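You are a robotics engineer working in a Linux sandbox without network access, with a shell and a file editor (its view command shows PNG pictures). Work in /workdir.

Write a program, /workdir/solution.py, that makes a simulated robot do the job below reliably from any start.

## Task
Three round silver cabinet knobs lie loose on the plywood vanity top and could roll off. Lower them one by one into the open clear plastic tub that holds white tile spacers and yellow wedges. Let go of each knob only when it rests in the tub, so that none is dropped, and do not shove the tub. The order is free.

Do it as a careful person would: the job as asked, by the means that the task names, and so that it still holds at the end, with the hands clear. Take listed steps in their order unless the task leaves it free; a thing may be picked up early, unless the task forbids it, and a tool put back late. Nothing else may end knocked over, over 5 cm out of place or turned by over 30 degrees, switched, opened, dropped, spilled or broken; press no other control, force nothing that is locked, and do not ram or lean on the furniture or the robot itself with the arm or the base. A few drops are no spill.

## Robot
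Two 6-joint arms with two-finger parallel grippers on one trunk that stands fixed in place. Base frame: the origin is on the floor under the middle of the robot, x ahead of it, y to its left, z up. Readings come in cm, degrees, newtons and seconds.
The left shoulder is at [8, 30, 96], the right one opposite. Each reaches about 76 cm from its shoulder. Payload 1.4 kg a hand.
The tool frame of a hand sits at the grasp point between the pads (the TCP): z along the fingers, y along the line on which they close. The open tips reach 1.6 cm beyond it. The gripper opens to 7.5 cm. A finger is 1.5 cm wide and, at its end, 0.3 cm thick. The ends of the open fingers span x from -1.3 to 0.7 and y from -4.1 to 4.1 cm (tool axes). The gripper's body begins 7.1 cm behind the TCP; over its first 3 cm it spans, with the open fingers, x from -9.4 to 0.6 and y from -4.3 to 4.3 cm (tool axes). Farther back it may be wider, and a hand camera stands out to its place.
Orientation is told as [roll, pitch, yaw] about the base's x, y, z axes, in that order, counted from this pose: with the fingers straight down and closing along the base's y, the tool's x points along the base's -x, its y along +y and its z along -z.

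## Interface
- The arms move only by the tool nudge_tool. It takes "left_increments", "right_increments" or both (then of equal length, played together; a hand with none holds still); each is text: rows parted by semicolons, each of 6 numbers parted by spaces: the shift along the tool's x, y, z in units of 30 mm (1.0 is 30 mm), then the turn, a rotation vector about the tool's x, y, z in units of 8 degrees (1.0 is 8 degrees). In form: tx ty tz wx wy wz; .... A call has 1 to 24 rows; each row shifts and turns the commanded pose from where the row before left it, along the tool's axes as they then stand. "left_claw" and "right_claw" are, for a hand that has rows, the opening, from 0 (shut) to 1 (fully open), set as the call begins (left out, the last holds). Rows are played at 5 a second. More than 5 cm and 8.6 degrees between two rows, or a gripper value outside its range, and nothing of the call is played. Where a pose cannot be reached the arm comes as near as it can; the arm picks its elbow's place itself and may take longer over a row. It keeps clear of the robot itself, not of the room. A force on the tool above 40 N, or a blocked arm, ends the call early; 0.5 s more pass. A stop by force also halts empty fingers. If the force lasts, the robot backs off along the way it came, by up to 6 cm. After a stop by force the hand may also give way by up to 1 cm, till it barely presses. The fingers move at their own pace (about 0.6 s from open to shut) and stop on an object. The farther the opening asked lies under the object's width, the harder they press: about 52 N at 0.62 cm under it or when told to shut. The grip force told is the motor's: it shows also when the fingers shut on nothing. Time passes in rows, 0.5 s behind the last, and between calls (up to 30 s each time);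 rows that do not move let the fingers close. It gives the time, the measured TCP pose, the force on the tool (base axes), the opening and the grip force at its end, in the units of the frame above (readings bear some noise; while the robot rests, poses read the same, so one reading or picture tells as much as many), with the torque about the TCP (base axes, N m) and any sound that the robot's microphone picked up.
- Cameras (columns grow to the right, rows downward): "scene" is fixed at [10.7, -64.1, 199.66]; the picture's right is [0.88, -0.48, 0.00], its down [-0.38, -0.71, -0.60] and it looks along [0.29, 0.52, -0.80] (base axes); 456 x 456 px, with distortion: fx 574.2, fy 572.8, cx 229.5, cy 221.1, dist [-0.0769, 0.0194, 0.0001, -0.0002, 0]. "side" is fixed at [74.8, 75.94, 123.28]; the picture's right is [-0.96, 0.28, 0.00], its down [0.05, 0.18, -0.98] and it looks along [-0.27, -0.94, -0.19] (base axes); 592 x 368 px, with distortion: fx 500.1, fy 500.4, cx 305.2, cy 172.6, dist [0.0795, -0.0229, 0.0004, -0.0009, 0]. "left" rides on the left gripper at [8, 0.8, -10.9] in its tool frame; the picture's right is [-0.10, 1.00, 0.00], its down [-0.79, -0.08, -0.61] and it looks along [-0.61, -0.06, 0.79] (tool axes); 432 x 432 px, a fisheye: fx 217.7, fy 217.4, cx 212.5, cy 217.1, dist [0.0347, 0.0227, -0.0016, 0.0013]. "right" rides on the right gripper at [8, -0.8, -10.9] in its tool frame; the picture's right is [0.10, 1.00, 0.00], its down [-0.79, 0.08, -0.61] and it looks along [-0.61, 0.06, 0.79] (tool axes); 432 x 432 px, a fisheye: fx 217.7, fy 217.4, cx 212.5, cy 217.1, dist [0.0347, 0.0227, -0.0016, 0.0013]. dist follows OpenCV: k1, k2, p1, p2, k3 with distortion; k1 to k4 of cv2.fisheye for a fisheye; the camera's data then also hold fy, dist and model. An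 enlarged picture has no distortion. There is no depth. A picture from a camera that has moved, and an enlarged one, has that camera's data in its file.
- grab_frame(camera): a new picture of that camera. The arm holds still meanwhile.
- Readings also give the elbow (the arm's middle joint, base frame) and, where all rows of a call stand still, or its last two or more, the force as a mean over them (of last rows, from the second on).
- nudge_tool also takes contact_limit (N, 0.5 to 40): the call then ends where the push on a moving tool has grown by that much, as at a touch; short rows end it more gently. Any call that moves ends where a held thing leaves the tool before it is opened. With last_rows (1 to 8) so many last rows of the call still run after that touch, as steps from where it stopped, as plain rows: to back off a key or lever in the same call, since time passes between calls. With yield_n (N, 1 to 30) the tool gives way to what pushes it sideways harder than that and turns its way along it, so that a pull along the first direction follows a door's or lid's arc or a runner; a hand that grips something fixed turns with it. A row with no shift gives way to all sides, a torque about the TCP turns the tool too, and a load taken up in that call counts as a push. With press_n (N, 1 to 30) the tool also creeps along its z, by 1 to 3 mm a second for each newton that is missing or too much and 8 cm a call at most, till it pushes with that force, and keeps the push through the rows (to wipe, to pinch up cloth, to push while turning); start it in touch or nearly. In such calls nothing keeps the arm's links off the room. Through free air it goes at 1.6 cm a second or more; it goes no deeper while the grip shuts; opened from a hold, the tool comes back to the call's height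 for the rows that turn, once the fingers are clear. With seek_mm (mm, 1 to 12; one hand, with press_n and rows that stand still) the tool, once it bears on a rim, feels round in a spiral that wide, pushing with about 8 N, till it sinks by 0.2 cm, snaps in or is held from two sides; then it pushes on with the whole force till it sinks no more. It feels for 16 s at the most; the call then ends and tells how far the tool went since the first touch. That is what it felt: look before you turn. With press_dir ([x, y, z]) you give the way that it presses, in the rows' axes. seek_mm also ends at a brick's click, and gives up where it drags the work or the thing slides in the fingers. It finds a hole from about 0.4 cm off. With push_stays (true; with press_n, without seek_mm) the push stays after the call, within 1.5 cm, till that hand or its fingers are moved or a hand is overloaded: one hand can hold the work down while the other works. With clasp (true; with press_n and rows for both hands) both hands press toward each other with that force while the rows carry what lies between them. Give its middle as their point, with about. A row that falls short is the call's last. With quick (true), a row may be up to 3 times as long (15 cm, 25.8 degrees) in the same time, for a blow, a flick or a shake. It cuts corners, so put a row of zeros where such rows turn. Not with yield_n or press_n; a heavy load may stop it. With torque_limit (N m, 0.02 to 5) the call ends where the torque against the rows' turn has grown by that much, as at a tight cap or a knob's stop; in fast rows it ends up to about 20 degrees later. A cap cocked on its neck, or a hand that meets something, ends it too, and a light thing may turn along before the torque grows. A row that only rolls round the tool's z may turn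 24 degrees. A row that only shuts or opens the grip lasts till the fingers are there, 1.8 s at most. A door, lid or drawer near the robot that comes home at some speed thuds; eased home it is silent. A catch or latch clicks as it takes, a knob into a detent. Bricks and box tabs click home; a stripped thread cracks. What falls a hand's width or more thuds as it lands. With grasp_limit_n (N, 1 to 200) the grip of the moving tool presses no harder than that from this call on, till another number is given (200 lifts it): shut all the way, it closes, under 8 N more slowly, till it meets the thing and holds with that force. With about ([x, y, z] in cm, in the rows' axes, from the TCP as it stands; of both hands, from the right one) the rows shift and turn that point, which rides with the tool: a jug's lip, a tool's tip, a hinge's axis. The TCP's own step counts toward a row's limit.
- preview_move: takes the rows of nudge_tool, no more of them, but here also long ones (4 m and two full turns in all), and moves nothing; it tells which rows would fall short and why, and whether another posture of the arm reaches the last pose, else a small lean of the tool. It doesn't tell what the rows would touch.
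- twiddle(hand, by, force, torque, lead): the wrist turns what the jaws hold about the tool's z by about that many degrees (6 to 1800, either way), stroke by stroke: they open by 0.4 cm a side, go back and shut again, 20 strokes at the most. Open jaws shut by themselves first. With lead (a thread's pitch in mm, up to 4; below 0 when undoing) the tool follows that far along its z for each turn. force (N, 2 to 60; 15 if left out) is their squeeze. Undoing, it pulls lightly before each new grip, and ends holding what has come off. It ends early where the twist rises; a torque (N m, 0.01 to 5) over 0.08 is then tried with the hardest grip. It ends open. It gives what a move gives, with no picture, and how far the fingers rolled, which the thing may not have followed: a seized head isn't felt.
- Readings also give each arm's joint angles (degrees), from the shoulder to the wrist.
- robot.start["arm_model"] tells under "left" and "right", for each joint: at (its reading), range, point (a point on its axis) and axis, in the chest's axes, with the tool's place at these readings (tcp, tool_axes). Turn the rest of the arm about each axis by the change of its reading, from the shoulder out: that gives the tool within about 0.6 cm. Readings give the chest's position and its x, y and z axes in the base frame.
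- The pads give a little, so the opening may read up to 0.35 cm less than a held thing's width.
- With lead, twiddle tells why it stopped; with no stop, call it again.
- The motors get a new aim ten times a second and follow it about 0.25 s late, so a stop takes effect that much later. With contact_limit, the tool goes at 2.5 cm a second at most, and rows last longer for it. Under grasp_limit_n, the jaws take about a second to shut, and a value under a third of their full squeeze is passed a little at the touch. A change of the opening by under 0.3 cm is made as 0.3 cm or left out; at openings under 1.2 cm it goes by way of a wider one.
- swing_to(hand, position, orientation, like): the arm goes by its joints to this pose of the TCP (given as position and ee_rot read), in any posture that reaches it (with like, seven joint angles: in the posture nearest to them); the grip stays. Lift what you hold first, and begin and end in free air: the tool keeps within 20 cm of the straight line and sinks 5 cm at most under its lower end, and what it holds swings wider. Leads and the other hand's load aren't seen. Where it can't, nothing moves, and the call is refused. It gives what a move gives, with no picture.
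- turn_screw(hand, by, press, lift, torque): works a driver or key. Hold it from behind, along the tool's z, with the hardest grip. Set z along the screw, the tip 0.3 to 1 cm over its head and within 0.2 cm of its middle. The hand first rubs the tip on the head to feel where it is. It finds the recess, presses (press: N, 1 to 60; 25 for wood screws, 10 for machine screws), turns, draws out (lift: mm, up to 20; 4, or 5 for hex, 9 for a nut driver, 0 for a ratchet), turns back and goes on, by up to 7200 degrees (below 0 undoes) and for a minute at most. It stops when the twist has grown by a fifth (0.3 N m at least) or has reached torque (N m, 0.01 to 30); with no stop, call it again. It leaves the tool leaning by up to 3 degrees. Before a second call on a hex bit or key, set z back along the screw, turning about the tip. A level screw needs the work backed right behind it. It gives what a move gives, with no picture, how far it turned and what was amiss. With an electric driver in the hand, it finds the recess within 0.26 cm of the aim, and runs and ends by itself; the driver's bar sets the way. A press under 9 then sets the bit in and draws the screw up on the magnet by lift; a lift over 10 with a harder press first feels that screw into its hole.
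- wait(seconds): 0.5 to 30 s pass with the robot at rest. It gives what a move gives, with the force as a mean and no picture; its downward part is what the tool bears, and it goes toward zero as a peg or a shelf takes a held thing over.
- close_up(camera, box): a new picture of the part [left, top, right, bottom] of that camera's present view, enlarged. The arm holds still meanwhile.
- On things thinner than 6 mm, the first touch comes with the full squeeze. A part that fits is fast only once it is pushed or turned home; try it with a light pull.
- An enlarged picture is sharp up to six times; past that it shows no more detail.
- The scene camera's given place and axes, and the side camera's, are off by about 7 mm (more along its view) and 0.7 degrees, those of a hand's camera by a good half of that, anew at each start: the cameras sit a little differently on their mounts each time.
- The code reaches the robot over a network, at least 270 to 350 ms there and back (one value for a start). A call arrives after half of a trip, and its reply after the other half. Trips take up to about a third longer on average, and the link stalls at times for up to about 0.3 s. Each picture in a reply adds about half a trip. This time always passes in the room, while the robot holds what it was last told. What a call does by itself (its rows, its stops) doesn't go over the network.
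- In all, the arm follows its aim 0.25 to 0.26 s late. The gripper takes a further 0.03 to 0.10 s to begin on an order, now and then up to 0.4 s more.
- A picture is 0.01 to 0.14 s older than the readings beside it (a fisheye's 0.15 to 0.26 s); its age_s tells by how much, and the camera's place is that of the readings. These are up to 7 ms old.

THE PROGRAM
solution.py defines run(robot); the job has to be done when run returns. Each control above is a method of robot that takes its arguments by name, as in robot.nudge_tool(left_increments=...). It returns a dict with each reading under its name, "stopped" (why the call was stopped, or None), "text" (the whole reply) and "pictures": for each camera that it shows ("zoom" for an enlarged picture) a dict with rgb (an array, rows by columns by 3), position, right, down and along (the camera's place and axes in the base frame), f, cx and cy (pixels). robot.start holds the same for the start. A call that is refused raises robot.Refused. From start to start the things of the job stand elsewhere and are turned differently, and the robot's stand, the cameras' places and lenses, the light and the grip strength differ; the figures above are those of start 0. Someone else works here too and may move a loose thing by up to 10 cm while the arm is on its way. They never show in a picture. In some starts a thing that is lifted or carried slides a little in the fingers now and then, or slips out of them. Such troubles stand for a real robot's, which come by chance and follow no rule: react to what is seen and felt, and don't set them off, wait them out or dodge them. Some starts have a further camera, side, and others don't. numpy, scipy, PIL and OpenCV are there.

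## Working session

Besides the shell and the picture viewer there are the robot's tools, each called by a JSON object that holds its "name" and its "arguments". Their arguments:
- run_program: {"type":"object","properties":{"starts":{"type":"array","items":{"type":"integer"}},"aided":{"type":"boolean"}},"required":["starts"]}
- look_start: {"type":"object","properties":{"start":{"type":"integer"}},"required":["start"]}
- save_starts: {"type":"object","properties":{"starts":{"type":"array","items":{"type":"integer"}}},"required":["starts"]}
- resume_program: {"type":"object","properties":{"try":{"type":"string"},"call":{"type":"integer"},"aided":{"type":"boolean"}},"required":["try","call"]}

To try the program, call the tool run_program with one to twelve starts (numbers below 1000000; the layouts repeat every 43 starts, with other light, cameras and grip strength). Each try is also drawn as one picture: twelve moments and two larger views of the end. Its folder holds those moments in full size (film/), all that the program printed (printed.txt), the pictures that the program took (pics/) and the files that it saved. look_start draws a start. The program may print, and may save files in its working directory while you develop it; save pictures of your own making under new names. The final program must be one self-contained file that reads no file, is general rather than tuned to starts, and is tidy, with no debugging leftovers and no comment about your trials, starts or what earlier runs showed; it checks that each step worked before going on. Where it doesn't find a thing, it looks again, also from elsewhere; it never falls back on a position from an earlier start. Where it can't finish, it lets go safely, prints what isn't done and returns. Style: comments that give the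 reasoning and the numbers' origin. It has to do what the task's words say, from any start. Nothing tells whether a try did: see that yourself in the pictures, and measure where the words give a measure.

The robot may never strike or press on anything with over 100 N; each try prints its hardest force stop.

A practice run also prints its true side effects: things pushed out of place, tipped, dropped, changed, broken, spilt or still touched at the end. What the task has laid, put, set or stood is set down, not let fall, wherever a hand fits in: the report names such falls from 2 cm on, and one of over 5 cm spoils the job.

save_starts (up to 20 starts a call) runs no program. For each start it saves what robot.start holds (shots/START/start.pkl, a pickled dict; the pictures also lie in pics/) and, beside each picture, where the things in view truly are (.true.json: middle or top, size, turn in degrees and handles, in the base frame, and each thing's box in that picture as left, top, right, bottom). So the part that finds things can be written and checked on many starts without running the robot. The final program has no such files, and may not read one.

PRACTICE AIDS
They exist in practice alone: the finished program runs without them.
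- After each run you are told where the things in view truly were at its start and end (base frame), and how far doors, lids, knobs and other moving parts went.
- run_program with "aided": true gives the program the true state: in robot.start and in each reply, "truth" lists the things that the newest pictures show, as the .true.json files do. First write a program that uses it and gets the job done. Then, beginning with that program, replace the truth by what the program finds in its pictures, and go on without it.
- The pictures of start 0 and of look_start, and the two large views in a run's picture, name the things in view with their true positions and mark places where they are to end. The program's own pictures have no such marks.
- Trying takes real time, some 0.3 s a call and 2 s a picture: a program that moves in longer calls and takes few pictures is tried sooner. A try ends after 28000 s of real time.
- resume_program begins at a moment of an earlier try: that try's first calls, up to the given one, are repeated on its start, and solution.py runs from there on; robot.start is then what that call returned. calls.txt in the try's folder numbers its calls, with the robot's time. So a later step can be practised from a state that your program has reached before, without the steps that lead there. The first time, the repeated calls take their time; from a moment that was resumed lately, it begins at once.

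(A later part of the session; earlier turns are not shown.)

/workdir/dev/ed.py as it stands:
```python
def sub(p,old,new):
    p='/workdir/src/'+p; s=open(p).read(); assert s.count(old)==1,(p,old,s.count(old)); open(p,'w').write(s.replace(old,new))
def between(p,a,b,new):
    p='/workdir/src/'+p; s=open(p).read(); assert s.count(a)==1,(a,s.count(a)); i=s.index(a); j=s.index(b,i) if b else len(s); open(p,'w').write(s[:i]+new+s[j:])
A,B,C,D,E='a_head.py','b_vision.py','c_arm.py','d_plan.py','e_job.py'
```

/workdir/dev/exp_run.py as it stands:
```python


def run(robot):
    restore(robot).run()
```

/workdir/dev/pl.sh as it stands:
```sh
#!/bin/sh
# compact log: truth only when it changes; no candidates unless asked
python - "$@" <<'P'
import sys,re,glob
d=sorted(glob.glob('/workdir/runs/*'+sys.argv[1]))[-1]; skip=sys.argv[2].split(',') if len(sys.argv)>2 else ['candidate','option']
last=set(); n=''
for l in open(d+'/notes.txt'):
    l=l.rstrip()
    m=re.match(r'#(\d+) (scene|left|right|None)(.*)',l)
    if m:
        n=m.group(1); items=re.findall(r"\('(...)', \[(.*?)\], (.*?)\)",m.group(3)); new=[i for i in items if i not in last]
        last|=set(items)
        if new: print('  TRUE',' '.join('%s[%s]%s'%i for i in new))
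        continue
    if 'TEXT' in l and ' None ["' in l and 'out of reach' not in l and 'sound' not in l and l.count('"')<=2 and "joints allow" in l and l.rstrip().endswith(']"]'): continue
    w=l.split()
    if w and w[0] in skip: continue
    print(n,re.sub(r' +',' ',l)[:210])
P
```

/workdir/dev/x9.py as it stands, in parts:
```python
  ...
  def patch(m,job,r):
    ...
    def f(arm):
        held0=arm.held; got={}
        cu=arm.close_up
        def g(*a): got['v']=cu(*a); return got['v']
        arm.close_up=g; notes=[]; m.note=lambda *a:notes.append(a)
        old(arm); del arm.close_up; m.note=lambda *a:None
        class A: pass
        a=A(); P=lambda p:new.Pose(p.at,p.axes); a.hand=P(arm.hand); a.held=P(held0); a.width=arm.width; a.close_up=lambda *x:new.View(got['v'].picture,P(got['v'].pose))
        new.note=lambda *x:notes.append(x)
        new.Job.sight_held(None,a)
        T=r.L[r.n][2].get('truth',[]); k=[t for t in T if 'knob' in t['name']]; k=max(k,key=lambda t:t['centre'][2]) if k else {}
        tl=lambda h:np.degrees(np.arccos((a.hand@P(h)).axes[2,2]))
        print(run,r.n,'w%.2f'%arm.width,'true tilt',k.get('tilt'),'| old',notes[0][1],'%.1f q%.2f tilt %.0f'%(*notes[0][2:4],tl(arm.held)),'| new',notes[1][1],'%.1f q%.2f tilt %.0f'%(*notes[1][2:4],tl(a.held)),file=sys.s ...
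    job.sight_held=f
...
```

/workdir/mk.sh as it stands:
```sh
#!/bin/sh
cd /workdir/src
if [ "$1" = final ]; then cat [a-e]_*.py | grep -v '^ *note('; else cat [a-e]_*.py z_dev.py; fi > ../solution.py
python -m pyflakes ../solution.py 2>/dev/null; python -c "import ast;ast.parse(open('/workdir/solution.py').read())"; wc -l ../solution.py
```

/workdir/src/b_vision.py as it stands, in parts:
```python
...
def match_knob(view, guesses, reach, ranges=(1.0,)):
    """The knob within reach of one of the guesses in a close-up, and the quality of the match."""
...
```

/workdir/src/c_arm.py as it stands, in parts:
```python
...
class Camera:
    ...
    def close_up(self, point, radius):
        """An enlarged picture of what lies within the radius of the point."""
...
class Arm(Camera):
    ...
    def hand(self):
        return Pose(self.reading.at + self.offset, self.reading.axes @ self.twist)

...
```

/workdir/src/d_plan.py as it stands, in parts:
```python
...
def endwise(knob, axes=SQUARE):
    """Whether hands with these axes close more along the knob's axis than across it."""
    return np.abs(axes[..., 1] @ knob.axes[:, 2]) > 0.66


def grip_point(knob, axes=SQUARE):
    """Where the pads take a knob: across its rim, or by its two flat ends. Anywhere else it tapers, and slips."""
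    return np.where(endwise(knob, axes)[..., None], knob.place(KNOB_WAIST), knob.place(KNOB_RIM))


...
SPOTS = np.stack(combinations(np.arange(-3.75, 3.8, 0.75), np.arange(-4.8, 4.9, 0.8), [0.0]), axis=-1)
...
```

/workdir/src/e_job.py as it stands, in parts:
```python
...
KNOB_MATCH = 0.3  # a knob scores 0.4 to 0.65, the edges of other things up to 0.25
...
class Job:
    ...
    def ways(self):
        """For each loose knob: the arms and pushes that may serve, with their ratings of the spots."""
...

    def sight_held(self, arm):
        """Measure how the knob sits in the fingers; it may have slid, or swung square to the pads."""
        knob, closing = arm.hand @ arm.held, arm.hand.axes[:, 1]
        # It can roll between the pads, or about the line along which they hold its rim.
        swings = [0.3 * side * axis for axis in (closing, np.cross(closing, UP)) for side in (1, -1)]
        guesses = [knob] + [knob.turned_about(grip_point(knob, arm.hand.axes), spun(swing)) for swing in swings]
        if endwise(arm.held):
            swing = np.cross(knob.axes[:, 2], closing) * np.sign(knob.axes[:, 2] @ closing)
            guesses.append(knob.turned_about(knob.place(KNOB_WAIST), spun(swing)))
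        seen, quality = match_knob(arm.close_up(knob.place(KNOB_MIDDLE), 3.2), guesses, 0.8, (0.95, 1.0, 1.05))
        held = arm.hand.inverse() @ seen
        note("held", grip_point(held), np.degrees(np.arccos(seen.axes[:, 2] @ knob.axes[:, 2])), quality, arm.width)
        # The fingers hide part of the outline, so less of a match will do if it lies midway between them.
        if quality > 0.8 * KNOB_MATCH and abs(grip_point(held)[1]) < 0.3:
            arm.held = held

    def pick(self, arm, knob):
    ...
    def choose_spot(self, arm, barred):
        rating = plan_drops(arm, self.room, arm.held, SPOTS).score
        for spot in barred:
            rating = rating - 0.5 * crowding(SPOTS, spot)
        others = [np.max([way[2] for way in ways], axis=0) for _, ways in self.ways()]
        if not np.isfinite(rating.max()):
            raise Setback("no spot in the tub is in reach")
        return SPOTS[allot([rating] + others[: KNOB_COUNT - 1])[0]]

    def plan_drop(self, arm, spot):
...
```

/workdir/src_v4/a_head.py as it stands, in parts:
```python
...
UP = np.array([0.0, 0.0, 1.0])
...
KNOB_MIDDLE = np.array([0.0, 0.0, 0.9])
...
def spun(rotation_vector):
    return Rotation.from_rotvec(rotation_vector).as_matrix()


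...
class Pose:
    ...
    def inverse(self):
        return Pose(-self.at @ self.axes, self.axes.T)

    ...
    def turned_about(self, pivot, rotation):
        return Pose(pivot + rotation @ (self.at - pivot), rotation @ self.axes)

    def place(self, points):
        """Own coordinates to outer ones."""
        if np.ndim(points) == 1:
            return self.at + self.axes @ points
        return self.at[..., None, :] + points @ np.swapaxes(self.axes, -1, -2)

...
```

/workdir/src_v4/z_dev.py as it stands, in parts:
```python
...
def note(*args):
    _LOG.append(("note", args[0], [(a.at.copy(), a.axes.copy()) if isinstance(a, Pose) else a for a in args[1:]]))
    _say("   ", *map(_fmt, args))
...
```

```bash
cd /workdir/dev; export OMP_NUM_THREADS=1; cat > e42.py <<'E'
from ed import *
between(E,'    def sight_held(self, arm):','        held = arm.hand.inverse() @ seen\n','''    def sight_held(self, arm):
        """Measure how the knob sits in the fingers; it may have slid, rolled, or swung square to the pads."""
        knob, closing = arm.hand @ arm.held, arm.hand.axes[:, 1]
        swings = [0.3 * side * axis for axis in (closing, np.cross(closing, UP)) for side in (1, -1)]
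        if endwise(arm.held):
            swings.append(np.cross(knob.axes[:, 2], closing) * np.sign(knob.axes[:, 2] @ closing))
        swung = [knob.turned_about(grip_point(knob, arm.hand.axes), spun(swing)) for swing in swings]
        view = arm.close_up(knob.place(KNOB_MIDDLE), 3.2)
        same, (other, score) = (match_knob(view, guesses, 0.8, (0.95, 1.0, 1.05)) for guesses in ([knob], swung))
        seen, quality = max(same, (other, score - 0.04), key=by_score)  # among several, chance does a little better
''')
sub(E,'''        others = [np.max([way[2] for way in ways], axis=0) for _, ways in self.ways()]
''','''        others = [np.max([way[2] for way in ways], axis=0) for _, ways in self.ways()]
        if others:  # a knob that is set down near the arm would be in the way of the later ones
            reach = np.linalg.norm(self.room.tub.place(SPOTS) - arm.linkage.base, axis=1)
            rating = rating + 0.03 * (reach - reach.mean())
''')
E
python e42.py; cd ..; ./mk.sh; cd dev; python x9.py 032_start55 120 032_start48 200 2>&1 | cut -c1-160
```

```text
1695 ../solution.py
032_start55 42 w2.99 true tilt 1 | old [-0.33 -0.   -0.12] 0.4 q0.27 tilt 0 | new [-0.33 -0.   -0.12] 0.4 q0.26 tilt 0
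032_start55 48 w2.99 true tilt 12 | old [-0.34 -0.01 -0.1 ] 0.4 q0.36 tilt 12 | new [-0.2   0.04 -0.22] 13.3 q0.43 tilt 9
032_start55 57 w2.66 true tilt 22 | old [-0.39 -0.13  0.28] 0.6 q0.17 tilt 8 | new [-0.35 -0.01  0.65] 18.2 q0.34 tilt 22
032_start55 73 w2.66 true tilt 24 | old [-0.5  -0.73  1.07] 2.0 q0.19 tilt 14 | new [-0.33 -0.01  0.64] 18.0 q0.27 tilt 24
032_start55 82 w2.66 true tilt 21 | old [ 0.32  0.68 -0.37] 2.0 q0.20 tilt 10 | new [-0.32 -0.01  0.61] 18.1 q0.38 tilt 21
032_start55 98 w2.66 true tilt 21 | old [ 0.47  0.55 -0.52] 0.5 q0.24 tilt 20 | new [-0.25 -0.    0.53] 18.2 q0.30 tilt 19
032_start55 107 w2.66 true tilt 20 | old [-0.35 -0.12  0.42] 1.9 q0.14 tilt 15 | new [-0.3 -0.   0.6] 18.0 q0.42 tilt 21
032_start48 38 w2.88 true tilt 2 | old [ 0.08 -0.04 -0.41] 0.5 q0.45 tilt 2 | new [ 0.08 -0.04 -0.41] 0.4 q0.45 tilt 2
032_start48 80 w3.00 true tilt 2 | old [-0.21  0.01 -0.14] 0.2 q0.37 tilt 2 | new [-0.21  0.01 -0.14] 0.1 q0.37 tilt 2
032_start48 118 w3.02 true tilt 3 | old [-0.2   0.01 -0.17] 0.3 q0.45 tilt 3 | new [-0.2   0.01 -0.17] 0.3 q0.45 tilt 3
032_start48 121 w3.02 true tilt 13 | old [-0.15  0.01 -0.24] 0.1 q0.33 tilt 13 | new [-0.15  0.01 -0.24] 0.1 q0.32 tilt 13
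032_start48 132 w3.02 true tilt 11 | old [-0.16  0.01 -0.24] 0.4 q0.31 tilt 13 | new [ 0.14 -0.   -0.57] 18.6 q0.34 tilt 5
032_start48 175 w2.83 true tilt 7 | old [-0.27  0.01 -0.06] 1.5 q0.35 tilt 3 | new [-0.27  0.01 -0.06] 1.5 q0.35 tilt 3
032_start48 179 w2.83 true tilt 17 | old [-0.27  0.01 -0.04] 0.1 q0.33 tilt 17 | new [-0.27  0.02 -0.05] 0.0 q0.33 tilt 17
032_start48 189 w2.83 true tilt 20 | old [-0.26  0.02 -0.07] 0.1 q0.26 tilt 22 | new [-0.12 -0.02 -0.2 ] 16.9 q0.28 tilt 6
```

```bash
cd /workdir/dev; export OMP_NUM_THREADS=1; cat > e43.py <<'E'
from ed import *
between(E,'    def sight_held(self, arm):','    def pick(self, arm, knob):','''    def sight_held(self, arm):
        """Measure how the knob sits in the fingers; it may have slid, swung square to the pads, or rolled."""
        knob, closing = arm.hand @ arm.held, arm.hand.axes[:, 1]
        likely = [np.zeros(3)]
        if endwise(arm.held):
            likely.append(np.cross(knob.axes[:, 2], closing) * np.sign(knob.axes[:, 2] @ closing))
        # Its rings look alike, so a roll (by 0.3 radians here) is believed only where nothing else matches.
        rolls = [0.3 * side * axis for axis in (closing, np.cross(closing, UP)) for side in (1, -1)]
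        view = arm.close_up(knob.place(KNOB_MIDDLE), 3.2)
        for turns in (likely, rolls):
            guesses = [knob.turned_about(grip_point(knob, arm.hand.axes), spun(turn)) for turn in turns]
            seen, quality = match_knob(view, guesses, 0.8, (0.95, 1.0, 1.05))
            held = arm.hand.inverse() @ seen
            note("held", grip_point(held), np.degrees(np.arccos(seen.axes[:, 2] @ knob.axes[:, 2])), quality, arm.width)
            # The fingers hide part of the outline, so less of a match will do if it lies midway between them.
            if quality > 0.8 * KNOB_MATCH and abs(grip_point(held)[1]) < 0.3:
                arm.held = held
                return

''')
E
python e43.py; cd ..; ./mk.sh; cd dev; sed -i 's/notes\[1\]/notes[-1]/g' x9.py; python x9.py 032_start55 120 032_start48 200 2>&1 | cut -c1-160; python mkexp.py 032_start48 299 exp_run.py
```

```text
1698 ../solution.py
032_start55 42 w2.99 true tilt 1 | old [-0.33 -0.   -0.12] 0.4 q0.27 tilt 0 | new [-0.33 -0.   -0.12] 0.4 q0.26 tilt 0
032_start55 48 w2.99 true tilt 12 | old [-0.34 -0.01 -0.1 ] 0.4 q0.36 tilt 12 | new [-0.34 -0.01 -0.1 ] 0.3 q0.36 tilt 12
032_start55 57 w2.66 true tilt 22 | old [-0.39 -0.13  0.28] 0.6 q0.17 tilt 8 | new [-0.35 -0.01  0.65] 18.2 q0.38 tilt 22
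032_start55 73 w2.66 true tilt 24 | old [-0.5  -0.73  1.07] 2.0 q0.19 tilt 14 | new [-0.33 -0.01  0.64] 18.0 q0.31 tilt 24
032_start55 82 w2.66 true tilt 21 | old [ 0.32  0.68 -0.37] 2.0 q0.20 tilt 10 | new [-0.32 -0.01  0.61] 18.1 q0.42 tilt 21
032_start55 98 w2.66 true tilt 21 | old [ 0.47  0.55 -0.52] 0.5 q0.24 tilt 20 | new [-0.25 -0.    0.53] 18.2 q0.34 tilt 19
032_start55 107 w2.66 true tilt 20 | old [-0.35 -0.12  0.42] 1.9 q0.14 tilt 15 | new [-0.3 -0.   0.6] 18.0 q0.46 tilt 21
032_start48 38 w2.88 true tilt 2 | old [ 0.08 -0.04 -0.41] 0.5 q0.45 tilt 2 | new [ 0.08 -0.04 -0.41] 0.4 q0.45 tilt 2
032_start48 80 w3.00 true tilt 2 | old [-0.21  0.01 -0.14] 0.2 q0.37 tilt 2 | new [-0.21  0.01 -0.14] 0.1 q0.37 tilt 2
032_start48 118 w3.02 true tilt 3 | old [-0.2   0.01 -0.17] 0.3 q0.45 tilt 3 | new [-0.2   0.01 -0.17] 0.3 q0.45 tilt 3
032_start48 121 w3.02 true tilt 13 | old [-0.15  0.01 -0.24] 0.1 q0.33 tilt 13 | new [-0.15  0.01 -0.24] 0.1 q0.32 tilt 13
032_start48 132 w3.02 true tilt 11 | old [-0.16  0.01 -0.24] 0.4 q0.31 tilt 13 | new [-0.16  0.01 -0.23] 0.4 q0.31 tilt 13
032_start48 175 w2.83 true tilt 7 | old [-0.27  0.01 -0.06] 1.5 q0.35 tilt 3 | new [-0.27  0.01 -0.06] 1.5 q0.35 tilt 3
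032_start48 179 w2.83 true tilt 17 | old [-0.27  0.01 -0.04] 0.1 q0.33 tilt 17 | new [-0.27  0.02 -0.05] 0.0 q0.33 tilt 17
032_start48 189 w2.83 true tilt 20 | old [-0.26  0.02 -0.07] 0.1 q0.26 tilt 22 | new [-0.26  0.02 -0.07] 0.2 q0.26 tilt 22
Setback: the grip was too poor to carry the knob.
Setback: a knob slipped out of the fingers.
Setback: the grip was too poor to carry the knob.
9040 dict_keys(['tub', 'box', 'loose', 'stowed'])
```

{"name": "resume_program", "arguments": {"try": "032_start48", "call": 299, "aided": true}}

```text
start 48: the program ran to its end; ended at 401 s after 7 calls; force stops 0; side effects: wedge tipped; picture: runs/033_start48/film.png
truly, at the start (base frame, cm): cabinet knob middle [41.7, 18.3, 90.8], turned 120.0 degrees; clear plastic tub middle [61.0, 1.3, 93.5], turned 163.0 degrees; cabinet knob middle [47.6, -1.6, 90.8], turned 155.0 degrees; cabinet knob middle [45.5, 24.5, 90.8], turned 164.0 degrees; construction screw middle [45.9, -14.5, 90.4], turned -88.0 degrees; construction screw middle [45.9, -14.5, 91.2], turned 92.0 degrees; construction screw middle [45.9, -14.5, 92.0], turned -88.0 degrees; construction screw middle [45.9, -14.5, 92.8], turned 91.0 degrees; construction screw middle [47.0, -15.1, 90.4], turned 92.0 degrees; construction screw middle [47.0, -15.1, 91.2], turned -88.0 degrees; construction screw middle [45.9, -14.5, 93.6], turned -88.0 degrees; construction screw middle [47.0, -15.1, 92.0], turned 92.0 degrees; construction screw middle [47.0, -15.1, 92.8], turned -88.0 degrees; construction screw middle [47.0, -15.1, 93.6], turned 91.0 degrees; bit holder middle [48.6, -16.5, 94.7], turned -88.0 degrees; construction screw middle [48.0, -14.4, 90.4], turned -89.0 degrees
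truly, at the end (base frame, cm): cabinet knob middle [63.1, 0.4, 93.3], turned 110.0 degrees; clear plastic tub middle [61.0, 1.3, 93.5], turned 163.0 degrees; cabinet knob middle [66.6, 4.3, 93.0], turned 163.0 degrees; cabinet knob middle [63.5, -3.8, 94.0], turned 132.0 degrees
truly, parts that move: left chest top drawer slides from 0 (shut) to 412 (open) mm: 0 at the start, 0 to 0 on the way, 0 at the end
3 of 3 knobs were set down in the tub.
```

```bash
cd /workdir; ./mk.sh
```

```text
1698 ../solution.py
```

{"name": "run_program", "arguments": {"starts": [57,48,86,95,55,105], "aided": true}}

```text
start 57: the program ran to its end; ended at 393 s after 265 calls; force stops 0; side effects: none; picture: runs/034_start57/film.png
truly, at the start (base frame, cm): cabinet knob middle [60.3, 14.8, 90.8], turned -42.0 degrees; clear plastic tub middle [62.8, -15.2, 93.5], turned -5.0 degrees; cabinet knob middle [48.2, 1.2, 90.8], turned 7.0 degrees; cabinet knob middle [47.1, 8.2, 90.8], turned 46.0 degrees; construction screw middle [45.9, -24.5, 90.4], turned -88.0 degrees; construction screw middle [45.9, -24.5, 91.2], turned 92.0 degrees; construction screw middle [45.9, -24.5, 92.0], turned -88.0 degrees; construction screw middle [45.9, -24.5, 92.8], turned 91.0 degrees; construction screw middle [47.0, -25.1, 90.4], turned 92.0 degrees; construction screw middle [45.9, -24.5, 93.6], turned -88.0 degrees; construction screw middle [47.0, -25.1, 91.2], turned -88.0 degrees; construction screw middle [47.0, -25.1, 92.0], turned 92.0 degrees; construction screw middle [47.0, -25.1, 92.8], turned -88.0 degrees; construction screw middle [47.0, -25.1, 93.6], turned 91.0 degrees; construction screw middle [48.0, -24.4, 90.4], turned -89.0 degrees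; construction screw middle [48.0, -24.4, 91.2], turned 92.0 degrees
truly, at the end (base frame, cm): cabinet knob middle [62.5, -13.7, 93.6], turned -67.0 degrees; clear plastic tub middle [62.8, -15.2, 93.5], turned -5.0 degrees; cabinet knob middle [63.3, -18.6, 93.7], turned -51.0 degrees; cabinet knob middle [66.0, -15.7, 93.9], turned -2.0 degrees; construction screw middle [45.9, -24.5, 93.6], turned -88.0 degrees; construction screw middle [45.9, -24.5, 92.8], turned 91.0 degrees; construction screw middle [45.9, -24.5, 92.0], turned -88.0 degrees; construction screw middle [45.9, -24.5, 91.2], turned 92.0 degrees; construction screw middle [47.0, -25.1, 93.6], turned 91.0 degrees; construction screw middle [47.0, -25.1, 92.8], turned -88.0 degrees; construction screw middle [45.9, -24.5, 90.4], turned -88.0 degrees; bit holder middle [48.6, -26.5, 94.7], turned -88.0 degrees; construction screw middle [47.0, -25.1, 92.0], turned 92.0 degrees; construction screw middle [47.0, -25.1, 91.2], turned -88.0 degrees; construction screw middle [47.0, -25.1, 90.4], turned 92.0 degrees; screw box middle [48.5, -24.7, 98.0], turned -88.0 degrees
truly, parts that move: left chest top drawer slides from 0 (shut) to 412 (open) mm: 0 at the start, 0 to 0 on the way, 0 at the end; screw box lid turns from 0 (shut) to 168 (open) degrees: -0 at the start, -0 to -0 on the way, -0 at the end
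Setback: a knob slipped out of the fingers.
3 of 3 knobs were set down in the tub.

start 48: the program ran to its end; ended at 424 s after 264 calls; force stops 0; side effects: spacer tub was pushed out of place; picture: runs/034_start48/film.png
truly, at the start (base frame, cm): cabinet knob middle [41.7, 18.3, 90.8], turned 120.0 degrees; clear plastic tub middle [61.0, 1.3, 93.5], turned 163.0 degrees; cabinet knob middle [47.6, -1.6, 90.8], turned 155.0 degrees; cabinet knob middle [45.5, 24.5, 90.8], turned 164.0 degrees; construction screw middle [45.9, -14.5, 90.4], turned -88.0 degrees; construction screw middle [45.9, -14.5, 91.2], turned 92.0 degrees; construction screw middle [45.9, -14.5, 92.0], turned -88.0 degrees; construction screw middle [45.9, -14.5, 92.8], turned 91.0 degrees; construction screw middle [47.0, -15.1, 90.4], turned 92.0 degrees; construction screw middle [47.0, -15.1, 91.2], turned -88.0 degrees; construction screw middle [45.9, -14.5, 93.6], turned -88.0 degrees; construction screw middle [47.0, -15.1, 92.0], turned 92.0 degrees; construction screw middle [47.0, -15.1, 92.8], turned -88.0 degrees; construction screw middle [47.0, -15.1, 93.6], turned 91.0 degrees; bit holder middle [48.6, -16.5, 94.7], turned -88.0 degrees; construction screw middle [48.0, -14.4, 90.4], turned -89.0 degrees
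truly, at the end (base frame, cm): cabinet knob middle [51.7, 14.9, 93.8], turned 105.0 degrees; clear plastic tub middle [48.7, 17.6, 93.5], turned 176.0 degrees; cabinet knob middle [49.0, 17.5, 93.5], turned 157.0 degrees; cabinet knob middle [46.0, 26.2, 90.9], turned 154.0 degrees; tile spacer middle [44.9, 22.5, 91.2], turned 179.0 degrees; tile spacer middle [44.8, 22.4, 90.7], turned 152.0 degrees; tile spacer middle [44.7, 22.4, 90.2], turned 148.0 degrees; tile spacer middle [47.7, 22.3, 90.2], turned 161.0 degrees; tile spacer middle [44.6, 19.3, 91.2], turned 177.0 degrees; tile spacer middle [44.6, 19.3, 90.7], turned -149.0 degrees; tile spacer middle [44.7, 19.3, 90.2], turned 142.0 degrees; levelling wedge middle [49.7, 22.2, 92.2], turned 176.0 degrees; tile spacer middle [47.5, 19.1, 91.2], turned 173.0 degrees; tile spacer middle [50.7, 22.1, 90.7], turned 134.0 degrees
truly, parts that move: left chest top drawer slides from 0 (shut) to 412 (open) mm: 0 at the start, 0 to 0 on the way, 0 at the end; screw box lid turns from 0 (shut) to 168 (open) degrees: -0 at the start, -0 to -0 on the way, -0 at the end
Setback: a knob slipped out of the fingers.
Setback: the left arm stopped: stopped in row 3 (left hand): the held thing left the tool; the commanded pose is now the measured one.
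Setback: the knob is not where it was.
Setback: the knob is not where it was.
2 of 3 knobs were set down in the tub.
Not done: a knob is neither set down nor on the vanity. If it slipped, it may lie in the tub.

start 86: the program ran to its end; ended at 316 s after 224 calls; force stops 0; side effects: none; picture: runs/034_start86/film.png
truly, at the start (base frame, cm): cabinet knob middle [54.1, 18.9, 90.8], turned 76.0 degrees; clear plastic tub middle [66.5, 4.9, 93.5], turned -94.0 degrees; cabinet knob middle [46.7, -11.1, 90.8], turned -66.0 degrees; cabinet knob middle [52.0, -1.1, 90.8], turned 30.0 degrees; construction screw middle [50.9, -19.5, 91.2], turned 92.0 degrees; construction screw middle [50.9, -19.5, 92.0], turned -88.0 degrees; construction screw middle [52.0, -20.1, 90.4], turned 92.0 degrees; construction screw middle [50.9, -19.5, 92.8], turned 91.0 degrees; construction screw middle [52.0, -20.1, 92.0], turned 92.0 degrees; construction screw middle [50.9, -19.5, 93.6], turned -88.0 degrees; construction screw middle [52.0, -20.1, 92.8], turned -88.0 degrees; construction screw middle [52.0, -20.1, 93.6], turned 91.0 degrees; construction screw middle [53.0, -19.4, 90.4], turned -89.0 degrees; construction screw middle [53.0, -19.4, 91.2], turned 92.0 degrees; construction screw middle [53.0, -19.4, 92.0], turned -88.0 degrees; bit holder middle [53.6, -21.5, 94.7], turned -88.0 degrees
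truly, at the end (base frame, cm): cabinet knob middle [66.8, 2.6, 93.8], turned 74.0 degrees; clear plastic tub middle [66.5, 4.9, 93.5], turned -94.0 degrees; cabinet knob middle [66.8, 6.5, 93.3], turned -22.0 degrees; cabinet knob middle [70.2, 3.7, 93.7], turned 58.0 degrees
Setback: the knob did not come to rest on the wedges.
3 of 3 knobs were set down in the tub.

start 95: the program ran to its end; ended at 351 s after 245 calls; force stops 0; side effects: none; picture: runs/034_start95/film.png
truly, at the start (base frame, cm): cabinet knob middle [59.9, 15.5, 90.8], turned 156.0 degrees; clear plastic tub middle [63.0, -2.4, 93.5], turned -2.0 degrees; cabinet knob middle [49.8, -15.5, 90.8], turned -10.0 degrees; cabinet knob middle [41.1, 3.1, 90.8], turned -2.0 degrees; construction screw middle [45.9, -24.5, 90.4], turned -88.0 degrees; construction screw middle [45.9, -24.5, 91.2], turned 92.0 degrees; construction screw middle [45.9, -24.5, 92.0], turned -88.0 degrees; construction screw middle [45.9, -24.5, 92.8], turned 91.0 degrees; construction screw middle [47.0, -25.1, 90.4], turned 92.0 degrees; construction screw middle [45.9, -24.5, 93.6], turned -88.0 degrees; construction screw middle [47.0, -25.1, 91.2], turned -88.0 degrees; construction screw middle [47.0, -25.1, 92.0], turned 92.0 degrees; construction screw middle [47.0, -25.1, 92.8], turned -88.0 degrees; construction screw middle [47.0, -25.1, 93.6], turned 91.0 degrees; construction screw middle [48.0, -24.4, 90.4], turned -89.0 degrees; construction screw middle [48.0, -24.4, 91.2], turned 92.0 degrees
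truly, at the end (base frame, cm): cabinet knob middle [64.8, -0.3, 93.3], turned 168.0 degrees; clear plastic tub middle [63.0, -2.4, 93.5], turned -2.0 degrees; cabinet knob middle [66.9, -2.3, 94.0], turned 44.0 degrees; cabinet knob middle [65.2, -5.8, 93.7], turned 10.0 degrees; construction screw middle [45.9, -24.5, 93.6], turned -88.0 degrees; construction screw middle [45.9, -24.5, 92.8], turned 91.0 degrees; construction screw middle [45.9, -24.5, 92.0], turned -88.0 degrees; construction screw middle [47.0, -25.1, 93.6], turned 91.0 degrees; construction screw middle [47.0, -25.1, 92.8], turned -88.0 degrees; bit holder middle [48.6, -26.5, 94.7], turned -88.0 degrees; construction screw middle [48.0, -24.4, 93.6], turned -89.0 degrees; screw box middle [48.5, -24.7, 98.0], turned -88.0 degrees; construction screw middle [48.0, -24.4, 92.0], turned -88.0 degrees; construction screw middle [49.0, -25.0, 93.6], turned 92.0 degrees; construction screw middle [49.0, -25.0, 92.8], turned -88.0 degrees; screw box lid middle [48.5, -24.7, 107.3], turned to -0.0 degrees (shut 0.0, open 168.0)
truly, parts that move: screw box lid turns from 0 (shut) to 168 (open) degrees: -0 at the start, -0 to -0 on the way, -0 at the end
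Setback: a knob slipped out of the fingers.
3 of 3 knobs were set down in the tub.

start 55: the program ran to its end; ended at 328 s after 222 calls; force stops 0; side effects: none; picture: runs/034_start55/film.png
truly, at the start (base frame, cm): cabinet knob middle [51.5, 21.9, 90.8], turned 110.0 degrees; clear plastic tub middle [60.3, 1.4, 93.5], turned 112.0 degrees; cabinet knob middle [41.1, -14.1, 90.8], turned 107.0 degrees; cabinet knob middle [44.0, -2.0, 90.8], turned 133.0 degrees; construction screw middle [45.9, -19.5, 90.4], turned -88.0 degrees; construction screw middle [45.9, -19.5, 91.2], turned 92.0 degrees; construction screw middle [45.9, -19.5, 92.0], turned -88.0 degrees; construction screw middle [45.9, -19.5, 92.8], turned 91.0 degrees; construction screw middle [47.0, -20.1, 90.4], turned 92.0 degrees; construction screw middle [45.9, -19.5, 93.6], turned -88.0 degrees; construction screw middle [47.0, -20.1, 91.2], turned -88.0 degrees; construction screw middle [47.0, -20.1, 92.0], turned 92.0 degrees; construction screw middle [47.0, -20.1, 92.8], turned -88.0 degrees; construction screw middle [47.0, -20.1, 93.6], turned 91.0 degrees; construction screw middle [48.0, -19.4, 90.4], turned -89.0 degrees; construction screw middle [48.0, -19.4, 91.2], turned 92.0 degrees
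truly, at the end (base frame, cm): cabinet knob middle [59.7, -2.9, 93.8], turned 41.0 degrees; clear plastic tub middle [60.3, 1.4, 93.5], turned 111.0 degrees; cabinet knob middle [59.4, 1.3, 93.6], turned 159.0 degrees; cabinet knob middle [62.9, 3.4, 93.7], turned 119.0 degrees; construction screw middle [45.9, -19.5, 93.6], turned -88.0 degrees; construction screw middle [45.9, -19.5, 92.0], turned -88.0 degrees; bit holder middle [48.6, -21.5, 94.7], turned -88.0 degrees; construction screw middle [47.0, -20.1, 92.8], turned -88.0 degrees; construction screw middle [47.0, -20.1, 90.4], turned 92.0 degrees; screw box middle [48.5, -19.7, 98.0], turned -88.0 degrees; construction screw middle [48.0, -19.4, 93.6], turned -89.0 degrees; construction screw middle [48.0, -19.4, 92.0], turned -88.0 degrees; construction screw middle [49.0, -20.0, 92.8], turned -88.0 degrees; screw box lid middle [48.5, -19.7, 107.3], turned to -0.0 degrees (shut 0.0, open 168.0); construction screw middle [49.0, -20.0, 90.4], turned 92.0 degrees; construction screw middle [50.0, -19.3, 93.6], turned -88.0 degrees
truly, parts that move: screw box lid turns from 0 (shut) to 168 (open) degrees: -0 at the start, -0 to -0 on the way, -0 at the end
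Setback: the fingers did not close squarely on the knob.
3 of 3 knobs were set down in the tub.

start 105: the program ran to its end; ended at 314 s after 202 calls; force stops 0; side effects: none; picture: runs/034_start105/film.png
truly, at the start (base frame, cm): cabinet knob middle [47.4, 18.4, 90.8], turned -32.0 degrees; clear plastic tub middle [64.3, 1.2, 93.5], turned -90.0 degrees; cabinet knob middle [47.4, 0.4, 90.8], turned 84.0 degrees; cabinet knob middle [62.9, 11.7, 90.8], turned -71.0 degrees; construction screw middle [50.9, -19.5, 90.4], turned -88.0 degrees; construction screw middle [50.9, -19.5, 91.2], turned 92.0 degrees; construction screw middle [50.9, -19.5, 92.0], turned -88.0 degrees; construction screw middle [52.0, -20.1, 90.4], turned 92.0 degrees; construction screw middle [50.9, -19.5, 92.8], turned 91.0 degrees; construction screw middle [52.0, -20.1, 91.2], turned -88.0 degrees; construction screw middle [52.0, -20.1, 92.0], turned 92.0 degrees; construction screw middle [50.9, -19.5, 93.6], turned -88.0 degrees; construction screw middle [52.0, -20.1, 92.8], turned -88.0 degrees; construction screw middle [52.0, -20.1, 93.6], turned 91.0 degrees; construction screw middle [53.0, -19.4, 90.4], turned -89.0 degrees; construction screw middle [53.0, -19.4, 91.2], turned 92.0 degrees
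truly, at the end (base frame, cm): cabinet knob middle [68.5, 1.2, 93.6], turned -70.0 degrees; clear plastic tub middle [64.3, 1.2, 93.5], turned -90.0 degrees; cabinet knob middle [64.8, -1.1, 93.8], turned 110.0 degrees; cabinet knob middle [64.3, 2.7, 93.3], turned -4.0 degrees; construction screw middle [50.9, -19.5, 93.6], turned -88.0 degrees; construction screw middle [50.9, -19.5, 90.4], turned -88.0 degrees; bit holder middle [53.6, -21.5, 94.7], turned -88.0 degrees; construction screw middle [52.0, -20.1, 91.2], turned -88.0 degrees; construction screw middle [52.0, -20.1, 90.4], turned 92.0 degrees; screw box middle [53.5, -19.7, 98.0], turned -88.0 degrees; construction screw middle [53.0, -19.4, 93.6], turned -89.0 degrees
truly, parts that move: screw box lid turns from 0 (shut) to 168 (open) degrees: -0 at the start, -0 to -0 on the way, -0 at the end
Setback: the knob is not where it was.
3 of 3 knobs were set down in the tub.
```

```bash
cd /workdir/dev; ./pl.sh 034_start48 candidate,lower,ways,task,mount | cut -c1-190 | sed -n '60,200p'
```

```text
84  held [-0.05 -0.02 -0.29] 0.63 0.27 2.92
  TRUE cab[61.0, 1.4, 93.6]7
93  stowed <[61.37 1.86 92.84] yaw-6 ax[-5. 1.8]> <[61.26 1.91 92.35] yaw0 ax[ 4.8 -2.6]> 0.51
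94  look 0
94  via left <[18. 50.79 96.1 ] h60 t5.0>
  TRUE cab[40.9, 18.5, 90.9]0 cle[48.7, 17.7, 93.5]177.0 cab[48.9, 17.5, 93.5]7 cab[46.0, 26.2, 90.8]0
98  box <[ 48.75 -14.25 89.6 ] yaw95 ax[0. 0.]> 0.73
99  tub scene <[48.91 17.76 89.6 ] yaw177 ax[0. 0.]> 0.52
99  stayed 0.00 18.50
110  pick left <[41.14 18.84 89.6 ] h-3 t50.0> 0.55
110  via left <[39.56 18.72 98.6 ] h-5 t59.2>
113  tub sight <[48.58 17.57 88.86] yaw172 ax[-0.5 -2.7]> 0.69 <[48.91 17.76 89.6 ] yaw177 ax[0. 0.]> <[39.47 18.81 98.78] h-5 t58.9> 1.50
113  learnt [-0.88 0.49 1.94] [ 3.85 -5.39 -5.08]
114  sight left <[40.67 19.7 89.82] yaw-0 ax[-0.5 -0.3]> 0.51 <[39.87 19.38 99.53] h-6 t58.7>
114  learnt [-0.4 -0.32 1.73] [ 3.99 -4.98 -5.32]
114  pick left <[41.14 18.83 89.6 ] h-10 t50.0> 0.54
114  via left <[35.6 20.15 99.32] h-7 t58.3>
114  via left <[39.62 18.93 95.6 ] h-11 t59.6>
117  tub sight <[49.36 16.89 89.33] yaw170 ax[1.2 0.1]> 0.62 <[48.91 17.76 89.6 ] yaw172 ax[0. 0.]> <[39.57 18.92 95.89] h-11 t59.4> 1.05
117  learnt [-0.96 0.54 1.84] [ 3.83 -5.87 -5.12]
118  sight left <[40.85 19.63 89.66] yaw-0 ax[-1.2 0.1]> 0.51 <[39.01 19.78 96. ] h-11 t60.3>
118  learnt [-0.64 -0.25 1.81] [ 3.91 -4.95 -5.2 ]
119  sight left <[41.1 18.84 89.59] yaw-0 ax[-0.5 0.1]> 0.55 <[39.32 19. 95.96] h-11 t59.4>
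119  pick left <[41.13 18.84 89.6 ] h-10 t50.0> 0.59
122  sight left <[40.93 18.9 89.73] yaw0 ax[0.5 0.6]> 0.41 <[40.19 18.92 92.31] h-10 t54.1>
124  sight left <[40.85 19.02 89.67] yaw0 ax[1. 0.6]> 0.41 <[41.26 18.81 90.87] h-10 t51.8>
  TRUE cle[48.7, 17.6, 93.5]176.0
130  sight left <[40.9 19.03 89.61] yaw0 ax[-1.3 0.2]> 0.41 <[41.02 19.02 89.73] h-10 t50.6>
130  rim [-0.13 -0.01 -0.28] [0.05 0. 0.12] [-0.79 0.25 -0.57]
130  shut 3.05
130  shut 3.00
  TRUE cab[38.6, 19.2, 92.7]3
134  held [-0.17 0.01 -0.26] 0.39 0.36 3.00
134  drop [-3. 2.4 3.26] <[51.49 14.86 93.03] h-26 t46.0> <[ 51.36 14.89 100.57] h-25 t55.3> 1.49
134  via left <[ 38.16 19.69 103.53] h-13 t73.0>
134  via left <[ 44.1 18.24 100.57] h-25 t55.3>
  TRUE cab[43.2, 18.0, 102.2]7
137  held [-0.16 0.01 -0.27] 0.11 0.40 3.00
138  tub sight <[48.9 17.01 89.19] yaw171 ax[1.7 0.5]> 0.65 <[48.91 17.76 89.6 ] yaw170 ax[0. 0.]> <[ 43.66 18.22 101. ] h-25 t56.0> 1.50
138  learnt [-0.91 0.4 1.91] [ 2.6 -5.51 -3.62]
138  drop [-3. 2.4 3.26] <[51.55 14.87 93. ] h-26 t47.5> <[ 51.43 14.9 100.54] h-25 t56.8> 1.50
138  via left <[ 51.43 14.9 100.54] h-25 t56.8>
  TRUE cab[50.6, 14.5, 101.3]5
140  tub sight <[49.1 18.31 89.73] yaw171 ax[-0.1 0.1]> 0.69 <[48.91 17.76 89.6 ] yaw171 ax[0. 0.]> <[ 50.77 15.25 100.38] h-25 t55.7> 0.90
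140  learnt [-1.09 -0.16 1.77] [ 2.59 -5.44 -3.59]
140  drop [-3. 2.4 3.26] <[51.57 14.88 93. ] h-26 t47.5> <[ 51.44 14.92 100.54] h-25 t56.8> 1.50
  TRUE cab[51.4, 14.6, 99.4]3
147  tub sight <[48.87 18.01 89.59] yaw171 ax[-0.2 0.3]> 0.65 <[48.91 17.76 89.6 ] yaw171 ax[0. 0.]> <[51.28 15. 98.38] h-25 t53.6> 0.00
147  learnt [-1.03 -0.45 1.77] [ 2.51 -5.19 -3.47]
  TRUE cab[51.6, 14.8, 96.9]1
149  tub sight <[48.85 17.76 89.64] yaw171 ax[0.3 0.3]> 0.63 <[48.91 17.76 89.6 ] yaw171 ax[0. 0.]> <[51.44 14.94 95.97] h-26 t50.5> 0.00
149  learnt [-1. -0.47 1.73] [ 2.31 -5.32 -3.25]
150  held [-0.15 0.01 -0.29] 0.17 0.27 3.00
  TRUE cab[51.7, 14.9, 93.8]7 cab[49.0, 17.5, 93.5]7 cab[46.0, 26.2, 90.9]0
162  stowed <[51.47 14.97 92.98] yaw-16 ax[ 1.4 -0.7]> <[51.69 14.89 92.6 ] yaw0 ax[-7.2 0.9]> 0.55
163  look 0
163  via left <[ 43.76 23.87 102.25] h-25 t56.3>
163  via left <[18. 50.79 96.1 ] h60 t5.0>
170  box <[ 48.75 -14.25 89.6 ] yaw95 ax[0. 0.]> 0.73
171  tub scene <[48.95 17.75 89.6 ] yaw177 ax[0. 0.]> 0.47
171  stayed 31.62 0.00
174  pick left <[46.11 26.52 89.6 ] h-87 t47.5> 0.58
174  via left <[47.03 29.07 98.6 ] h-79 t47.1>
178  tub sight <[48.14 16.86 89.81] yaw166 ax[-1.2 -1.4]> 0.18 <[48.91 17.76 89.6 ] yaw171 ax[0. 0.]> <[46.84 29.31 98.84] h-79 t46.5> 1.50
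179  other <[44.89 24.87 92.58] h-128 t5.1> 0.30 0.14
179  sight left <[44.89 24.87 92.58] h-128 t5.1> 0.25 <[46.84 29.31 98.84] h-79 t46.5>
179 >> Setback: the knob is not where it was.
179  via left <[18. 50.79 96.1 ] h60 t5.0>
183  box <[ 48.75 -14.25 89.6 ] yaw95 ax[0. 0.]> 0.74
184  tub scene <[48.95 17.76 89.6 ] yaw177 ax[0. 0.]> 0.48
184  stayed 31.50 0.00
187  pick left <[46.11 26.53 89.6 ] h-87 t47.5> 0.58
187  via left <[47.03 29.07 98.6 ] h-79 t47.1>
191  tub sight <[48.15 16.67 89.83] yaw166 ax[-0.9 -2.1]> 0.21 <[48.91 17.76 89.6 ] yaw171 ax[0. 0.]> <[46.86 29.32 98.9 ] h-78 t46.6> 1.50
192  other <[44.89 24.8 92.48] h-129 t2.8> 0.31 0.16
192  sight left <[44.89 24.8 92.48] h-129 t2.8> 0.26 <[46.87 29.28 98.89] h-78 t46.6>
192 >> Setback: the knob is not where it was.
192  via left <[18. 50.79 96.1 ] h60 t5.0>
196  box <[ 48.75 -14.25 89.6 ] yaw95 ax[0. 0.]> 0.74
197  tub scene <[48.95 17.75 89.6 ] yaw177 ax[0. 0.]> 0.48
197  stayed 31.88 0.00
207  via left <[ 38.63 14.8 116.6 ] h-25 t46.0>
220  via left <[18. 50.79 96.1 ] h60 t5.0>
220  via right <[ 38.63 -14.78 116.6 ] h25 t46.0>
237  via right <[ 18. -50.77 96.1 ] h-60 t5.0>
237  via left <[ 41.45 36.26 116.6 ] h10 t46.0>
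250  via left <[18. 50.79 96.1 ] h60 t5.0>
250  via right <[ 41.45 -36.24 116.6 ] h-10 t46.0>
263  via right <[ 18. -50.77 96.1 ] h-60 t5.0>
263 >> 2 of 3 knobs were set down in the tub.
263 >> Not done: a knob is neither set down nor on the vanity. If it slipped, it may lie in the tub.
```

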